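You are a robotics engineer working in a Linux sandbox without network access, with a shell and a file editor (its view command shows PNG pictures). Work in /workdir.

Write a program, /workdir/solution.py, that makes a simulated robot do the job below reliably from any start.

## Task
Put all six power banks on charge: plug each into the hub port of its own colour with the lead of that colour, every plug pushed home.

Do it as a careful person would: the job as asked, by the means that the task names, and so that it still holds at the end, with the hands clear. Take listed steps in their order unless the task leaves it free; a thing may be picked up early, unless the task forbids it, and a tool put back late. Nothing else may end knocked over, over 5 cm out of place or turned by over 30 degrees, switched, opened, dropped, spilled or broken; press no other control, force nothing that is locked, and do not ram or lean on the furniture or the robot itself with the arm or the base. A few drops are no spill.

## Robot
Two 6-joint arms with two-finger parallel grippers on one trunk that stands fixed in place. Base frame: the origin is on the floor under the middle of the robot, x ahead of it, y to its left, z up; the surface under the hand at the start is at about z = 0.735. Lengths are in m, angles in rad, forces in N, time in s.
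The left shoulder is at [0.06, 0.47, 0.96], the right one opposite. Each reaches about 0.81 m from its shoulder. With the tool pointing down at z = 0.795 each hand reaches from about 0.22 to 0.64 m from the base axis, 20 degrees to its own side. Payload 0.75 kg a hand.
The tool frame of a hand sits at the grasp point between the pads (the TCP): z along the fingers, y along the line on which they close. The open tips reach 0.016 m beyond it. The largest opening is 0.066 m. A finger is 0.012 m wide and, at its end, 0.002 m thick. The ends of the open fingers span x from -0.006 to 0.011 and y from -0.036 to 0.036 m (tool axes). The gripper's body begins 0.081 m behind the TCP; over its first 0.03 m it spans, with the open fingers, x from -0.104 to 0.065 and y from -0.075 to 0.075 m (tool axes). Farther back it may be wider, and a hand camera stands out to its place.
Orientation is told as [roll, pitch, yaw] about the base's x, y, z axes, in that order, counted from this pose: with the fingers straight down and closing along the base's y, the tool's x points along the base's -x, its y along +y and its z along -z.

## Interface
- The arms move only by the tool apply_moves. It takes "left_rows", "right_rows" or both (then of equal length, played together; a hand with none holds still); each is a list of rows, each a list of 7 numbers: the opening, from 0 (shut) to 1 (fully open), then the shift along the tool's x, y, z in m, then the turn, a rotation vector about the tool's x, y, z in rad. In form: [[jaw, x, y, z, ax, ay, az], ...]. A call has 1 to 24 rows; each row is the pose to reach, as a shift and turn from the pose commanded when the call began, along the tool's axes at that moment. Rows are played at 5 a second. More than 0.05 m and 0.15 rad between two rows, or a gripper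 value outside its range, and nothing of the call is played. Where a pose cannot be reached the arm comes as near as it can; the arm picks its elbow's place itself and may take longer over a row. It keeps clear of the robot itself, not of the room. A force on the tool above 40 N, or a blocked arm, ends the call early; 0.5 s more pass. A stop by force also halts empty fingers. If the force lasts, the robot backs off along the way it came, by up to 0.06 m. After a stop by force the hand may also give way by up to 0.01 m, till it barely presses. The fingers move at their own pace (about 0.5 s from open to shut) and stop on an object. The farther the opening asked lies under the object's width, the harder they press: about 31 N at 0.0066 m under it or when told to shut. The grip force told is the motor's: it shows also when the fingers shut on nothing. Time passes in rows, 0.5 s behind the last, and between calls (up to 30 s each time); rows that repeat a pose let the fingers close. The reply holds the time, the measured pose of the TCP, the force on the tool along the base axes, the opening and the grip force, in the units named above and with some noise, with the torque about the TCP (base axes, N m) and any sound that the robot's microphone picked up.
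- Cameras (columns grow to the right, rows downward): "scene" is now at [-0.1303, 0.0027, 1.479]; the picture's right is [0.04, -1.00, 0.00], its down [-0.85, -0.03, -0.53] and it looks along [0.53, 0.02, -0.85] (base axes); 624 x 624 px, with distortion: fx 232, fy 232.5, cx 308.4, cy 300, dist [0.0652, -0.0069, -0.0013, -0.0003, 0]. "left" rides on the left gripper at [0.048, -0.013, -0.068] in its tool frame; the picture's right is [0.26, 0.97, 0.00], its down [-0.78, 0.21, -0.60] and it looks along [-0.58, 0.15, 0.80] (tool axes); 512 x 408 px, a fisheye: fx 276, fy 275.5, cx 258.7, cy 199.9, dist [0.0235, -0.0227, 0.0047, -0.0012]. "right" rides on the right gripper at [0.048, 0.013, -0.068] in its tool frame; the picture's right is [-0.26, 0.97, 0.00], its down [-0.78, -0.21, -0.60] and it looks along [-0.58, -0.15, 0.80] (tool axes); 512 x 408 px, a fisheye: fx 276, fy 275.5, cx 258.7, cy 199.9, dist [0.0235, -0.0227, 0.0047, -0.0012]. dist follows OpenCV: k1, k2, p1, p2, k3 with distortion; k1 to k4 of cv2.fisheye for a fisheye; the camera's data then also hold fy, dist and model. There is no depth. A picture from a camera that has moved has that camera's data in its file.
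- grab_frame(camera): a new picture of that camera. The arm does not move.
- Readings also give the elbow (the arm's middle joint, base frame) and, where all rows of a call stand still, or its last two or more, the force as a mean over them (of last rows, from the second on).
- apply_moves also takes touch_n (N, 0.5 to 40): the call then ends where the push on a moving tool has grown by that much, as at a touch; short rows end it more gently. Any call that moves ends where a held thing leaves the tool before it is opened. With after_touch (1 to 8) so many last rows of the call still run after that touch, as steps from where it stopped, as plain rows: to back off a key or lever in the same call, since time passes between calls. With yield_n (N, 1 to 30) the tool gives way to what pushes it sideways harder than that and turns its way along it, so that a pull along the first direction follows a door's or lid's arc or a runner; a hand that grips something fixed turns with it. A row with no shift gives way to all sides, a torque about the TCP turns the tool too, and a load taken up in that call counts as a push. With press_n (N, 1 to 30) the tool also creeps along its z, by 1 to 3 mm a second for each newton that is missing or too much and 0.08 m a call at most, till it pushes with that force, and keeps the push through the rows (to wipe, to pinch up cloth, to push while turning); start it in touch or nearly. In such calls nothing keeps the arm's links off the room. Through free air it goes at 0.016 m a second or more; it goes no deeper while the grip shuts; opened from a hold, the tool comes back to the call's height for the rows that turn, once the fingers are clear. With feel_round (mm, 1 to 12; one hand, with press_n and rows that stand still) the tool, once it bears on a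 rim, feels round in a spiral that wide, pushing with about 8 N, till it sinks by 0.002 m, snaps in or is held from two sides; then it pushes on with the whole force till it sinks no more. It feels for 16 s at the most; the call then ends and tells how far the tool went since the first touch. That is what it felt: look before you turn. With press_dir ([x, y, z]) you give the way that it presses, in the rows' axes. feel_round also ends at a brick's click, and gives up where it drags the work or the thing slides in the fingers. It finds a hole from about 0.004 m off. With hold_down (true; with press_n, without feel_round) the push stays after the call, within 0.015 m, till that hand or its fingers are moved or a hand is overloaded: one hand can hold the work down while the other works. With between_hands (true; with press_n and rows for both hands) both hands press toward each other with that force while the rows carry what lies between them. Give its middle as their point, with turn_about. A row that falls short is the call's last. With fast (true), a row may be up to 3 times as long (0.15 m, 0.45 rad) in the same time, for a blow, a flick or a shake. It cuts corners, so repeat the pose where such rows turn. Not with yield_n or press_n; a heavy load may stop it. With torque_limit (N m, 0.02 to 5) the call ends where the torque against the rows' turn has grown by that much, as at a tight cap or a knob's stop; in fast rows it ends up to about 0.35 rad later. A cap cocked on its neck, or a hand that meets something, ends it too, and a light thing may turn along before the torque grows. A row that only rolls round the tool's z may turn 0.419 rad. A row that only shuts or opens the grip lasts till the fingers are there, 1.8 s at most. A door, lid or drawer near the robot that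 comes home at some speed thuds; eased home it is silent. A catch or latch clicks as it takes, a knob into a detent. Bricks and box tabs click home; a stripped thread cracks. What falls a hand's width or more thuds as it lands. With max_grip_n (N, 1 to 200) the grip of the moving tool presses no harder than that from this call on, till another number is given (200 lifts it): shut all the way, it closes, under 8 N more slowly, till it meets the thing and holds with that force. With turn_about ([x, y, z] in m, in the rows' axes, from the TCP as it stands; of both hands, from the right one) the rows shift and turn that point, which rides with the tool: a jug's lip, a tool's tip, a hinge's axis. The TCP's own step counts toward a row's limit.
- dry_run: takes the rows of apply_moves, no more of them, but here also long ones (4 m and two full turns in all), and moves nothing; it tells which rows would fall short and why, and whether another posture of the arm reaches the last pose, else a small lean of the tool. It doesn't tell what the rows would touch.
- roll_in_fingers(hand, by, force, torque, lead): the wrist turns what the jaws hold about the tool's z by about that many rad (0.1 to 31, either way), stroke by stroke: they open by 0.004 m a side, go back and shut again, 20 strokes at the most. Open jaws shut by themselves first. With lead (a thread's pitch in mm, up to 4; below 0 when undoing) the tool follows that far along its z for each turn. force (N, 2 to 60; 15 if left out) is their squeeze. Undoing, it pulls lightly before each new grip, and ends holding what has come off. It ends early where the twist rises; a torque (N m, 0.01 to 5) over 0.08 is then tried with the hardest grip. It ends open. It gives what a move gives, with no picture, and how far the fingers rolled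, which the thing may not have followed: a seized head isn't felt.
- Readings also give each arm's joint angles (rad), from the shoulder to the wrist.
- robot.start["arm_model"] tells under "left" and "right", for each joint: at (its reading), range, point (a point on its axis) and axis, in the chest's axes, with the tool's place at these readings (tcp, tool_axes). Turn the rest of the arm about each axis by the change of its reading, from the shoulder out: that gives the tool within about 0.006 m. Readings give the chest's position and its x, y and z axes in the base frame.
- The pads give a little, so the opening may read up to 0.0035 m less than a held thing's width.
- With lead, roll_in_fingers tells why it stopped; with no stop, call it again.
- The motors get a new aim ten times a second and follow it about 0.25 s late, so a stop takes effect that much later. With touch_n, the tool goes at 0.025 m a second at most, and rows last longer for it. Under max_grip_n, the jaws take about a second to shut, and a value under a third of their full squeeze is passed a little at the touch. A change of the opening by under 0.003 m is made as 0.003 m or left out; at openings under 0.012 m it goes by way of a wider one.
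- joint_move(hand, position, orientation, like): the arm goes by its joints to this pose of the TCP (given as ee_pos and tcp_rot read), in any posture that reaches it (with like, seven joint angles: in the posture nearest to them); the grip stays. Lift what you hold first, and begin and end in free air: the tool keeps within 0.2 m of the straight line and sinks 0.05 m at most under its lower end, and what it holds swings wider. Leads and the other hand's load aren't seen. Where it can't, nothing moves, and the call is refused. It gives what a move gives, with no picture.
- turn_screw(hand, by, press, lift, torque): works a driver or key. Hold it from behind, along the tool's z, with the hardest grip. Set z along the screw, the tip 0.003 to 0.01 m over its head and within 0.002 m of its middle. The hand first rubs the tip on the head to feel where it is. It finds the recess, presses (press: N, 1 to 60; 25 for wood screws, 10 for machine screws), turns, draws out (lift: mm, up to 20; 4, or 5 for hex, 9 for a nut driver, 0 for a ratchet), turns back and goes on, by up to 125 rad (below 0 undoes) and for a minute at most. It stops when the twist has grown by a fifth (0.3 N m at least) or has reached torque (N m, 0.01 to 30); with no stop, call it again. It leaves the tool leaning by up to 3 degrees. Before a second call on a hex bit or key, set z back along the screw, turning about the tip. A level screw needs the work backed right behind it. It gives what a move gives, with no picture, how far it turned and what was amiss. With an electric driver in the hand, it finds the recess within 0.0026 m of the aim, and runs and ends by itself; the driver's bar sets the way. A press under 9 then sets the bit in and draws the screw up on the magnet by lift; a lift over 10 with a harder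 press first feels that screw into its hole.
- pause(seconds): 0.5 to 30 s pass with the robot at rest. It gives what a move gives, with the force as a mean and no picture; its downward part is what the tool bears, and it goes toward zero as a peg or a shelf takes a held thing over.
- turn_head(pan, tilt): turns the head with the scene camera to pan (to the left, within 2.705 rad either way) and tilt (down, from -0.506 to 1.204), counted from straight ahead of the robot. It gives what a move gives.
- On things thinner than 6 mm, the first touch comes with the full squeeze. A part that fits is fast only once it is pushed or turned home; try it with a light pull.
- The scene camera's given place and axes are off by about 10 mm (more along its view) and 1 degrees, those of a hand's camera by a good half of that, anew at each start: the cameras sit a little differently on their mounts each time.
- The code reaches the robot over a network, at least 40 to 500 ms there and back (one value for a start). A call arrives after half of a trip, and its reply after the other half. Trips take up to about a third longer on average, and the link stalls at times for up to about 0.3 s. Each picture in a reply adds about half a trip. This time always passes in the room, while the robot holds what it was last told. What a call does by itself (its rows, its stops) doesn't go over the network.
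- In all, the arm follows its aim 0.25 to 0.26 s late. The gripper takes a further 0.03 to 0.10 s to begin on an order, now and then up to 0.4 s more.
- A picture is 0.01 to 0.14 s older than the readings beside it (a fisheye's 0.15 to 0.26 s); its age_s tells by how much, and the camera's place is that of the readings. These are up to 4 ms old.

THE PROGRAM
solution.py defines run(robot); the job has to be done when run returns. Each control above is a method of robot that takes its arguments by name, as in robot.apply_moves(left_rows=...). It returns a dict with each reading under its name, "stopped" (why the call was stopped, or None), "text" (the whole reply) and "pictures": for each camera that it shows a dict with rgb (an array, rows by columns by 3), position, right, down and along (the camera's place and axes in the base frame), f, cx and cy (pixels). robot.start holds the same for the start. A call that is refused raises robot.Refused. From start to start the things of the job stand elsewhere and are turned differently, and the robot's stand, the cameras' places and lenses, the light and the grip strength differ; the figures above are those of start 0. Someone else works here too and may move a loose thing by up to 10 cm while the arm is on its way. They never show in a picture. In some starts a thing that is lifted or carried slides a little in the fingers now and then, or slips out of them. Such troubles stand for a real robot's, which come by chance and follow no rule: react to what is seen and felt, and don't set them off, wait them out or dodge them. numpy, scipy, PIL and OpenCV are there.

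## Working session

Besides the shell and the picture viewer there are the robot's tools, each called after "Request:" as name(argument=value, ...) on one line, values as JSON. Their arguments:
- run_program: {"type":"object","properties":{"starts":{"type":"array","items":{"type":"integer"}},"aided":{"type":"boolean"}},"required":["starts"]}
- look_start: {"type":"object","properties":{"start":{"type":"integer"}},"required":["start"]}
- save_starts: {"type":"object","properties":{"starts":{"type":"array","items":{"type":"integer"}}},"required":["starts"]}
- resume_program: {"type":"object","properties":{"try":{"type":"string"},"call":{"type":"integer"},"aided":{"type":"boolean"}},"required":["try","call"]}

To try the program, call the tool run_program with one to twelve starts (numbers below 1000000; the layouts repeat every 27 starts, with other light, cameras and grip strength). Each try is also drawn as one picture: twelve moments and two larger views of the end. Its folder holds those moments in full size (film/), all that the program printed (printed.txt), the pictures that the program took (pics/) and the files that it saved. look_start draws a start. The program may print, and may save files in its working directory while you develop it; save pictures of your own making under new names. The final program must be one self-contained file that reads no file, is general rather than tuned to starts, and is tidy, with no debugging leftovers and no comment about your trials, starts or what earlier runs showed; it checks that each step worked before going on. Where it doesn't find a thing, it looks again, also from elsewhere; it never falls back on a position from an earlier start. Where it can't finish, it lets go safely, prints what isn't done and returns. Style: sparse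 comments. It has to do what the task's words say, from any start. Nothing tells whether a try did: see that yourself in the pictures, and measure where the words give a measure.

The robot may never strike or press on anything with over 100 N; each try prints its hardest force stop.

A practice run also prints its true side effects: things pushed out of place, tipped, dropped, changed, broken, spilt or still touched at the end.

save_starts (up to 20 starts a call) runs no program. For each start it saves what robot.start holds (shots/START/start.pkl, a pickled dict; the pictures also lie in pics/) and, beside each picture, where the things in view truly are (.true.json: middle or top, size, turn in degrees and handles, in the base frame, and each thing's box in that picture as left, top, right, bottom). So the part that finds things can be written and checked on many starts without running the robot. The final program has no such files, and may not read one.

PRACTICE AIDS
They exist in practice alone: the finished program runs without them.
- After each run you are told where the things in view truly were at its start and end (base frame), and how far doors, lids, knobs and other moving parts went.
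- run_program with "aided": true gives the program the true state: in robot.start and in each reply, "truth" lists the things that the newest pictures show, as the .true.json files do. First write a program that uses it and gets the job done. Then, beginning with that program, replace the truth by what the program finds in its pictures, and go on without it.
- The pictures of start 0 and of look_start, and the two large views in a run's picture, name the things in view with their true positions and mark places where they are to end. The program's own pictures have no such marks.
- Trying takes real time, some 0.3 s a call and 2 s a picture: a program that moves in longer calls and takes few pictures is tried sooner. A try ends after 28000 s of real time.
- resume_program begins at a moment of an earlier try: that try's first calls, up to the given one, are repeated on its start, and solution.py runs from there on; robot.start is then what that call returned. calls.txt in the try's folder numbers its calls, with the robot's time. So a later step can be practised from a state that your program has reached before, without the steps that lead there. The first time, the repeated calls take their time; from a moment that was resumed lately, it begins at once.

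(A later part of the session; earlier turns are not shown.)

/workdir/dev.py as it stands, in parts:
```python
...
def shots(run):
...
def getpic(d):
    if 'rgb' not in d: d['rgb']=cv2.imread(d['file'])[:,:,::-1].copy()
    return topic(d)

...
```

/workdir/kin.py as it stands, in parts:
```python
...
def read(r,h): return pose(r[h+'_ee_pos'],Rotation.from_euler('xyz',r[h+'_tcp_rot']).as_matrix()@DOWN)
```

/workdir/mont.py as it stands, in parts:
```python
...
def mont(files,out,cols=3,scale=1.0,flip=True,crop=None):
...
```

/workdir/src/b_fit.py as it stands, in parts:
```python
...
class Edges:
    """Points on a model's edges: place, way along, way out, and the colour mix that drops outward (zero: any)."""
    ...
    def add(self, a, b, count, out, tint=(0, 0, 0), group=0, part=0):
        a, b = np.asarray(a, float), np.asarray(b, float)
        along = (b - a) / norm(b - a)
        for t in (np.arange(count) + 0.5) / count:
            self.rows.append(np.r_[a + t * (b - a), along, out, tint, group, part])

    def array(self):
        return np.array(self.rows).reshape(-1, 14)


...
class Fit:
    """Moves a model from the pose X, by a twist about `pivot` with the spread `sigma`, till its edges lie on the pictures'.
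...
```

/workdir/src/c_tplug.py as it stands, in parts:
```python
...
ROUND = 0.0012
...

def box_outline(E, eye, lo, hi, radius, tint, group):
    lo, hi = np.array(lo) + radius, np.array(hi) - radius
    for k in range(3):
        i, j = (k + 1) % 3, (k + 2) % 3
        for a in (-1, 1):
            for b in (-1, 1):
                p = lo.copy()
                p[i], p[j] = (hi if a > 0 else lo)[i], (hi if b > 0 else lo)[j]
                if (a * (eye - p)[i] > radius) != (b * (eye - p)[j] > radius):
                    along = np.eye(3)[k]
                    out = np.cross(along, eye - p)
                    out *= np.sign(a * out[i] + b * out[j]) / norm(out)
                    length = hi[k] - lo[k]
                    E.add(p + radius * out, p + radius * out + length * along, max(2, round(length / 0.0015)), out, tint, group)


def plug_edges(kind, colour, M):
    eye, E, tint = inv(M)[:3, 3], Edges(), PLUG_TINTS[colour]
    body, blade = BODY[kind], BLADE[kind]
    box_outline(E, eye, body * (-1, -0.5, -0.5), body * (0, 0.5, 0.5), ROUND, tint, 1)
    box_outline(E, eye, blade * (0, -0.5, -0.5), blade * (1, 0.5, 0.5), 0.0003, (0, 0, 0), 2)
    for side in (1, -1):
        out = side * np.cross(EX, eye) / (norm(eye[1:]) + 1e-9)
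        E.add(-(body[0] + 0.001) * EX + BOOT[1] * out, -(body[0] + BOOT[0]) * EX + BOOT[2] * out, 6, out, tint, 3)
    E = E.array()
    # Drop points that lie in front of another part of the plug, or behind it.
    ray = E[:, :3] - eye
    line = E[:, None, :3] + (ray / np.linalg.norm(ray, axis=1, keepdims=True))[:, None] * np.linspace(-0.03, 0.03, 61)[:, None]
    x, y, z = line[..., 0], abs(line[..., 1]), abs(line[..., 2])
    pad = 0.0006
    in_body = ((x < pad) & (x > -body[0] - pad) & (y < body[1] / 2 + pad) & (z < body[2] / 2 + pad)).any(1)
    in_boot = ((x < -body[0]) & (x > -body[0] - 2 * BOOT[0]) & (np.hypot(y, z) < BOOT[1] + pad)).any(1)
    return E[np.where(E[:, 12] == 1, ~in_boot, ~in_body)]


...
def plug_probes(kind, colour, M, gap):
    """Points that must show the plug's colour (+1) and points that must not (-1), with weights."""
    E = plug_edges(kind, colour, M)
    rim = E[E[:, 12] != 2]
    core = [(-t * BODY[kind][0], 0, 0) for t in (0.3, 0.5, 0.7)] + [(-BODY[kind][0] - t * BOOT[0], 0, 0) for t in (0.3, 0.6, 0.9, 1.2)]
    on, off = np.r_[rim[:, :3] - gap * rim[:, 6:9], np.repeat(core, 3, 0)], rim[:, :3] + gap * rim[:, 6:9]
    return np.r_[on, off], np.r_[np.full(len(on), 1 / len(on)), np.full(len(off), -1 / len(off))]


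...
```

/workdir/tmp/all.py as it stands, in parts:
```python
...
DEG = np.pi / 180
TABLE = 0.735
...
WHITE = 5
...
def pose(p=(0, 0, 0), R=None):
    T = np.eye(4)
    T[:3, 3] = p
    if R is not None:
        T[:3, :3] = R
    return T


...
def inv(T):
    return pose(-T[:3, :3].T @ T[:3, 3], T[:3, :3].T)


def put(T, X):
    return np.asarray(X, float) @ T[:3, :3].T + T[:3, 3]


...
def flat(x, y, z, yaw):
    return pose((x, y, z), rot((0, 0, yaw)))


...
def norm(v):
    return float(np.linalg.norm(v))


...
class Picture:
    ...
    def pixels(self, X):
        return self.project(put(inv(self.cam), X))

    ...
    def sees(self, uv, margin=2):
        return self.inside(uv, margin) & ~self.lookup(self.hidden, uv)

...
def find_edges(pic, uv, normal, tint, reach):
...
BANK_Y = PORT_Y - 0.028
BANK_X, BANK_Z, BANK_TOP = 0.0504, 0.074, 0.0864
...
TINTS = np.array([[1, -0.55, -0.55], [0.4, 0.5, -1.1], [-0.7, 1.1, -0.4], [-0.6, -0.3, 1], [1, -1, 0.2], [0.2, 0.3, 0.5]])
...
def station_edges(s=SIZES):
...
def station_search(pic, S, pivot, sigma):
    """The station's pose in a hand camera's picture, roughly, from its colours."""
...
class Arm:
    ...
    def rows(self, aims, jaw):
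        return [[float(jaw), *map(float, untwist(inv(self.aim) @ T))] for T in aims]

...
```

View /workdir/tmp/a.png

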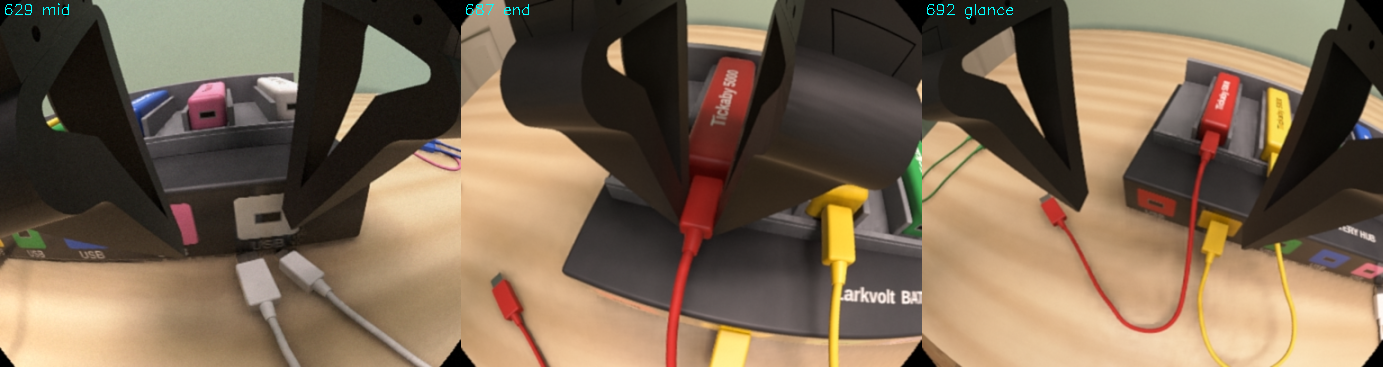

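```bash
cd /workdir; python3 - <<'EOF'
s=open('src/b_fit.py').read()
s=s.replace("""        along = (b - a) / norm(b - a)
        for t in (np.arange(count) + 0.5) / count:
            self.rows.append(np.r_[a + t * (b - a), along, out, tint, group, part])

    def array(self):
        return np.array(self.rows).reshape(-1, 14)
""","""        rows = np.tile([*a, *((b - a) / norm(b - a)), *out, *tint, group, part], (count, 1))
        rows[:, :3] += np.outer((np.arange(count) + 0.5) / count, b - a)
        self.rows.append(rows)

    def add_box(self, eye, lo, hi, radius, spacing, tint, group, part=0, lit=False):
        \"\"\"The outline of a box with rounded edges; if `lit`, only its top face shows the tint.\"\"\"
        lo, hi = np.add(lo, radius), np.subtract(hi, radius)
        for k, along in enumerate(np.eye(3)):
            i, j = (k + 1) % 3, (k + 2) % 3
            for a, b in ((-1, -1), (-1, 1), (1, -1), (1, 1)):
                p, corner = lo.copy(), np.zeros(3)
                p[i], p[j], corner[i], corner[j] = (hi if a > 0 else lo)[i], (hi if b > 0 else lo)[j], a, b
                ray = eye - p
                facing = corner * ray > radius
                out = np.zeros(3)
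                out[i], out[j] = -ray[j], ray[i]
                out /= norm(out)
                ends, count = np.array([p, p + (hi[k] - lo[k]) * along]), max(2, round((hi[k] - lo[k]) / spacing))
                if facing.sum() == 1:
                    out *= np.sign(out @ corner)
                    if not lit or facing[2] and corner[2] > 0:
                        self.add(*ends + radius * out, count, out, tint, group, part)
                    elif (abs(out) @ (np.roll(facing * 1.0, 0) * 0 + (corner != 0) * ~facing * (hi - lo))) > 0.003:
                        self.add(*ends + radius * out, count, out, (0, 0, 0), group, part)
                elif lit and facing.sum() == 2 and corner[2] > 0:
                    self.add(*ends + radius * corner / 2 ** 0.5, count, -out * np.sign(out[2]), tint, group, part)

    def array(self):
        return np.vstack([np.zeros((0, 14))] + self.rows)
""").replace("(abs(out) @ (np.roll(facing * 1.0, 0) * 0 + (corner != 0) * ~facing * (hi - lo)))","abs(out) @ (~facing * (hi - lo))")
open('src/b_fit.py','w').write(s)
s=open('src/c_tplug.py').read()
a=s.index("def box_outline"); b=s.index("def plug_edges")
s=s[:a]+s[b:]
s=s.replace("box_outline(E, eye, body * (-1, -0.5, -0.5), body * (0, 0.5, 0.5), ROUND, tint, 1)","E.add_box(eye, body * (-1, -0.5, -0.5), body * (0, 0.5, 0.5), ROUND, 0.0015, tint, 1, lit=colour == WHITE and lit)")
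s=s.replace("box_outline(E, eye, blade * (0, -0.5, -0.5), blade * (1, 0.5, 0.5), 0.0003, (0, 0, 0), 2)","E.add_box(eye, blade * (0, -0.5, -0.5), blade * (1, 0.5, 0.5), 0.0003, 0.0015, (0, 0, 0), 2)")
s=s.replace("def plug_edges(kind, colour, M):","def plug_edges(kind, colour, M, lit=True):").replace("    E = plug_edges(kind, colour, M)\n","    E = plug_edges(kind, colour, M, False)\n")
s=s.replace("6, out, tint, 3)","6, out, tint * (colour != WHITE), 3)")
open('src/c_tplug.py','w').write(s)
EOF
cat > an9.py <<'EOF'
from t_ov import *
S=shots(21)
E0=station_edges(); data=[]
for n,d in S.items():
    if d['tag'] not in ('station','entry','down','al1','mid'): continue
    p=getpic(d); S0=flat(.4244,.0788,TABLE,-7.9*DEG)
    if d['tag']=='station': continue
    sg=np.r_[[0.012]*3,[0.03]*3]; piv=pose(p.cam[:3,3])
    st=station_search(p,S0,piv,sg)[0]
    f=Fit([(p,p.cam,lambda M:E0)],S0,piv,sg,(8,5,3,2,1.5),start=st,groups=13,grow=0.4)
    if f.count>95 and f.share>0.85: data.append((n,p,f.pose))
print([d[0] for d in data])
pickle.dump([(n,X) for n,p,X in data],open('tmp/stf.pkl','wb'))
def bank(v,eye):
    E=Edges()
    for k in range(6): E.add_box(eye,(BANK_X,BANK_Y[k]-v[0],0.04),(v[2],BANK_Y[k]+v[0],v[1]),v[3],0.006,TINTS[k],0,k)
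    return E.array()
def hub(v,eye):
    E=Edges(); E.add_box(eye,(v[0],-v[1],v[4]),(0.16,v[1],v[2]),v[3],0.01,(-.33,-.33,-.33),0)
    return E.array()
ims=[]
for n,p,X in data[::max(1,len(data)//4)][:4]:
    im=S[n]['rgb'].copy(); im=cv2.resize(np.clip(255*(im/255.)**.7,0,255).astype(np.uint8),None,fx=1.6,fy=1.6,interpolation=cv2.INTER_CUBIC); eye=put(inv(X),p.cam[:3,3])
    for E,c in ((bank((0.013,BANK_TOP,0.146,0.004),eye),(0,255,255)),(hub((0,0.185,0.056,0.001,0),eye),(255,0,255))):
        uv=p.pixels(put(X,E[:,:3]))
        for q in uv[p.sees(uv)]: cv2.circle(im,tuple(np.rint((q+.5)*1.6-.5).astype(int)),1,c,-1)
    ims.append(np.ascontiguousarray(im[::-1,::-1][100:520]))
mont(ims,'tmp/a.png',2,1,flip=False)
EOF
python3 an9.py
```

```text
[43, 56, 58, 63, 151, 203, 205, 315, 406, 517]
```

View /workdir/tmp/a.png

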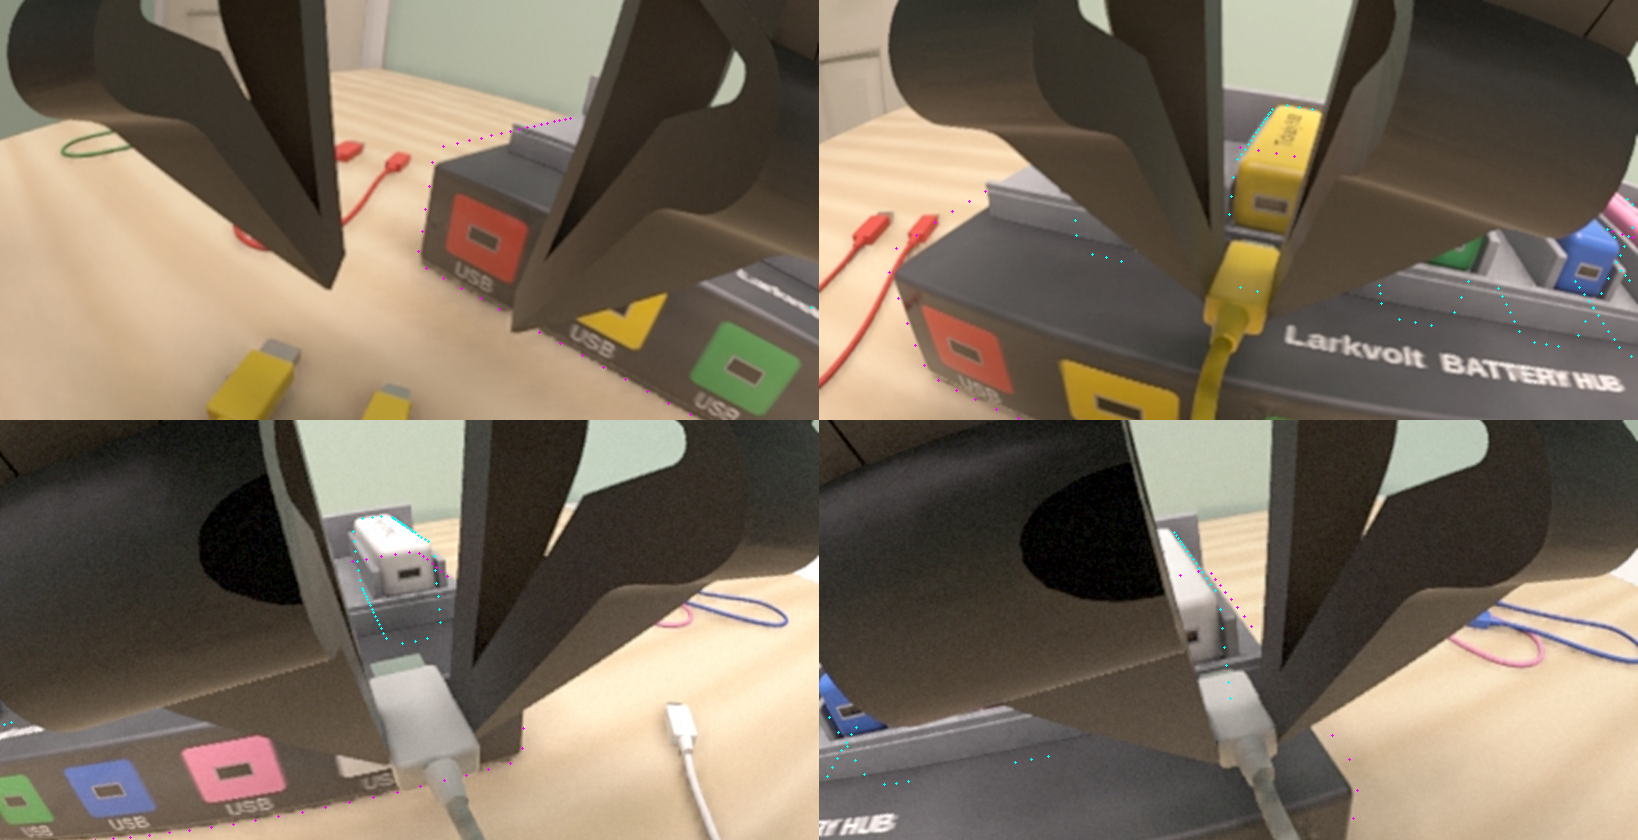

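```bash
cd /workdir; cat > an10.py <<'EOF'
from t_ov import *
S=shots(21); E0=station_edges(); data=[]
for n,d in S.items():
    if d['tag'] not in ('station','entry','down','al1','mid','glance','al0'): continue
    p=getpic(d); S0=flat(.4244,.0788,TABLE,-7.9*DEG)
    if d['tag']=='station': continue
    sg=np.r_[[0.012]*3,[0.03]*3]; piv=pose(p.cam[:3,3])
    st=station_search(p,S0,piv,sg)[0]
    f=Fit([(p,p.cam,lambda M:E0)],S0,piv,sg,(8,5,3,2,1.5),start=st,groups=13,grow=0.4)
    if f.count>70 and f.share>0.85: data.append((n,p,f.pose))
print(len(data))
def bank(v,eye):
    E=Edges()
    for k in range(5): E.add_box(eye,(BANK_X,BANK_Y[k]-v[0],0.04),(v[2],BANK_Y[k]+v[0],v[1]),v[3],0.004,TINTS[k],0,k)
    E=E.array(); return E[E[:,2]>0.072]
def hub(v,eye):
    E=Edges(); E.add_box(eye,(v[0],-v[1],v[4]),(0.16,v[1],v[2]),v[3],0.006,(-.33,-.33,-.33),0)
    E=E.array(); return E[E[:,0]<0.035]
def res(fn,v,reach,ref=None):
    out=[]
    for n,p,X in data:
        eye=put(inv(X),p.cam[:3,3]); E=fn(v,eye)
        uv=p.pixels(put(X,E[:,:3])); ok=p.sees(uv)
        if not ok.any(): continue
        E=E[ok]; uv=uv[ok]
        t=p.pixels(put(X,E[:,:3]+1e-4*E[:,3:6]))-uv; nn=t[:,::-1]*(1,-1)/np.linalg.norm(t,axis=1,keepdims=True)
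        g=((p.pixels(put(X,E[:,:3]+1e-4*E[:,6:9]))-uv)*nn).sum(1); nn*=np.sign(g)[:,None]
        s,w=find_edges(p,uv,nn,E[:,9:12],reach)
        out.append(np.c_[s/abs(g)*0.1,w,E[:,3:9],s,E[:,:3]])
    return np.vstack(out)
def report(fn,v):
    r=res(fn,v,5); r=r[r[:,1]>0.5]
    for k in range(3):
        a=r[abs(r[:,2+k])>0.9]; i,j=(k+1)%3,(k+2)%3
        ang=np.degrees(np.arctan2(abs(a[:,5+j]) if j==1 else a[:,5+j],abs(a[:,5+i]) if i==1 else a[:,5+i]))
        for lo in range(-180,180,30):
            b=a[(ang>=lo)&(ang<lo+30)]
            if len(b)>15: print(' along','xyz'[k],'out %s/%s angle'%('xyz'[j],'xyz'[i]),lo,len(b),'mm %.2f'%np.median(b[:,0]),'iqr',np.percentile(b[:,0],[25,75]).round(2))
print('bank'); report(bank,(0.0115,BANK_TOP,0.146,0.004))
print('hub'); report(hub,(0,0.182,0.054,0.001,0))
EOF
python3 an10.py
```

```text
26
bank
 along x out z/y angle 0 409 mm 0.11 iqr [-0.02  0.27]
 along x out z/y angle 30 146 mm 0.44 iqr [0.24 0.65]
 along x out z/y angle 60 90 mm -0.09 iqr [-0.44  0.15]
 along y out x/z angle 0 117 mm 0.36 iqr [0.11 0.58]
 along z out y/x angle 60 62 mm -0.97 iqr [-2.01 -0.33]
 along z out y/x angle 90 67 mm 0.12 iqr [-0.1   0.32]
 along z out y/x angle 120 32 mm 0.20 iqr [0.1  0.27]
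hub
 along x out z/y angle 0 56 mm 0.73 iqr [0.09 2.35]
 along x out z/y angle 30 37 mm -2.29 iqr [-2.43 -0.69]
 along y out x/z angle -150 648 mm -0.63 iqr [-1.91 -0.36]
 along y out x/z angle -120 156 mm -1.28 iqr [-1.9  -0.19]
 along z out y/x angle 90 71 mm 2.13 iqr [1.78 2.83]
 along z out y/x angle 120 99 mm 0.72 iqr [0.44 1.29]
 along z out y/x angle 150 18 mm 0.36 iqr [0.19 0.39]
```

```bash
cd /workdir; sed -i '/^print(.bank.)/,$d' an10.py; cat >> an10.py <<'EOF'
print('bank'); report(bank,(0.0116,BANK_TOP+0.0001,0.147,0.003))
for v in ((0,0.184,0.052,0.002,0),(0,0.184,0.054,0.004,0),(0,0.183,0.052,0.001,0.001)):
    print('hub',v); report(hub,v)
r=res(hub,(0,0.183,0.052,0.001,0.001),6); r=r[(r[:,1]>0.5)&(abs(r[:,4])>0.9)]
for z in np.unique(r[:,11].round(4)):
    b=r[abs(r[:,11]-z)<1e-4]; print('%.3f'%z,len(b),np.percentile(b[:,0],[25,50,75]).round(2))
EOF
python3 an10.py
```

```text
26
bank
 along x out z/y angle 0 426 mm -0.26 iqr [-0.41 -0.  ]
 along x out z/y angle 30 153 mm -0.08 iqr [-0.28  0.11]
 along x out z/y angle 60 97 mm -0.30 iqr [-0.59 -0.18]
 along y out x/z angle 0 119 mm -0.44 iqr [-0.57 -0.22]
 along z out y/x angle 60 64 mm -1.14 iqr [-1.95 -0.43]
 along z out y/x angle 90 66 mm -0.15 iqr [-0.38  0.05]
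 along z out y/x angle 120 32 mm -0.31 iqr [-0.4  -0.17]
hub (0, 0.184, 0.052, 0.002, 0)
 along x out z/y angle 0 52 mm -0.07 iqr [-0.43  0.65]
 along x out z/y angle 30 34 mm -1.40 iqr [-1.46 -1.31]
 along y out x/z angle -150 642 mm -0.21 iqr [-1.45  0.  ]
 along y out x/z angle -120 168 mm -1.06 iqr [-1.61  0.07]
 along z out y/x angle 90 77 mm 0.69 iqr [0.38 1.01]
 along z out y/x angle 120 88 mm -0.13 iqr [-0.42  0.18]
 along z out y/x angle 150 16 mm -0.12 iqr [-0.17 -0.08]
hub (0, 0.184, 0.054, 0.004, 0)
 along x out z/y angle 0 48 mm -0.24 iqr [-0.65  0.65]
 along x out z/y angle 30 31 mm -2.28 iqr [-2.35 -1.22]
 along y out x/z angle -150 693 mm 0.58 iqr [-0.89  0.84]
 along y out x/z angle -120 116 mm -0.62 iqr [-0.9 -0.4]
 along z out y/x angle 90 94 mm 1.05 iqr [0.93 1.19]
 along z out y/x angle 120 72 mm 0.59 iqr [0.37 1.01]
 along z out y/x angle 150 16 mm 0.51 iqr [0.5  0.55]
hub (0, 0.183, 0.052, 0.001, 0.001)
 along x out z/y angle 0 60 mm 0.53 iqr [0.12 1.52]
 along x out z/y angle 30 39 mm -1.22 iqr [-1.28 -0.71]
 along y out x/z angle -150 642 mm 0.08 iqr [-1.29  0.32]
 along y out x/z angle -120 167 mm -1.08 iqr [-1.58  0.11]
 along z out y/x angle 90 77 mm 1.30 iqr [0.98 1.82]
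 along z out y/x angle 120 88 mm 0.12 iqr [-0.18  0.54]
 along z out y/x angle 150 16 mm -0.05 iqr [-0.08 -0.02]
0.005 23 [-0.1   0.22  0.87]
0.011 24 [0.   0.69 1.15]
0.017 24 [0.02 0.69 1.2 ]
0.023 24 [0.06 0.67 1.16]
0.030 22 [-0.01  0.59  1.12]
0.036 22 [0.01 0.61 1.06]
0.042 21 [-0.03  0.61  1.09]
0.048 21 [-0.01  0.64  1.66]
```

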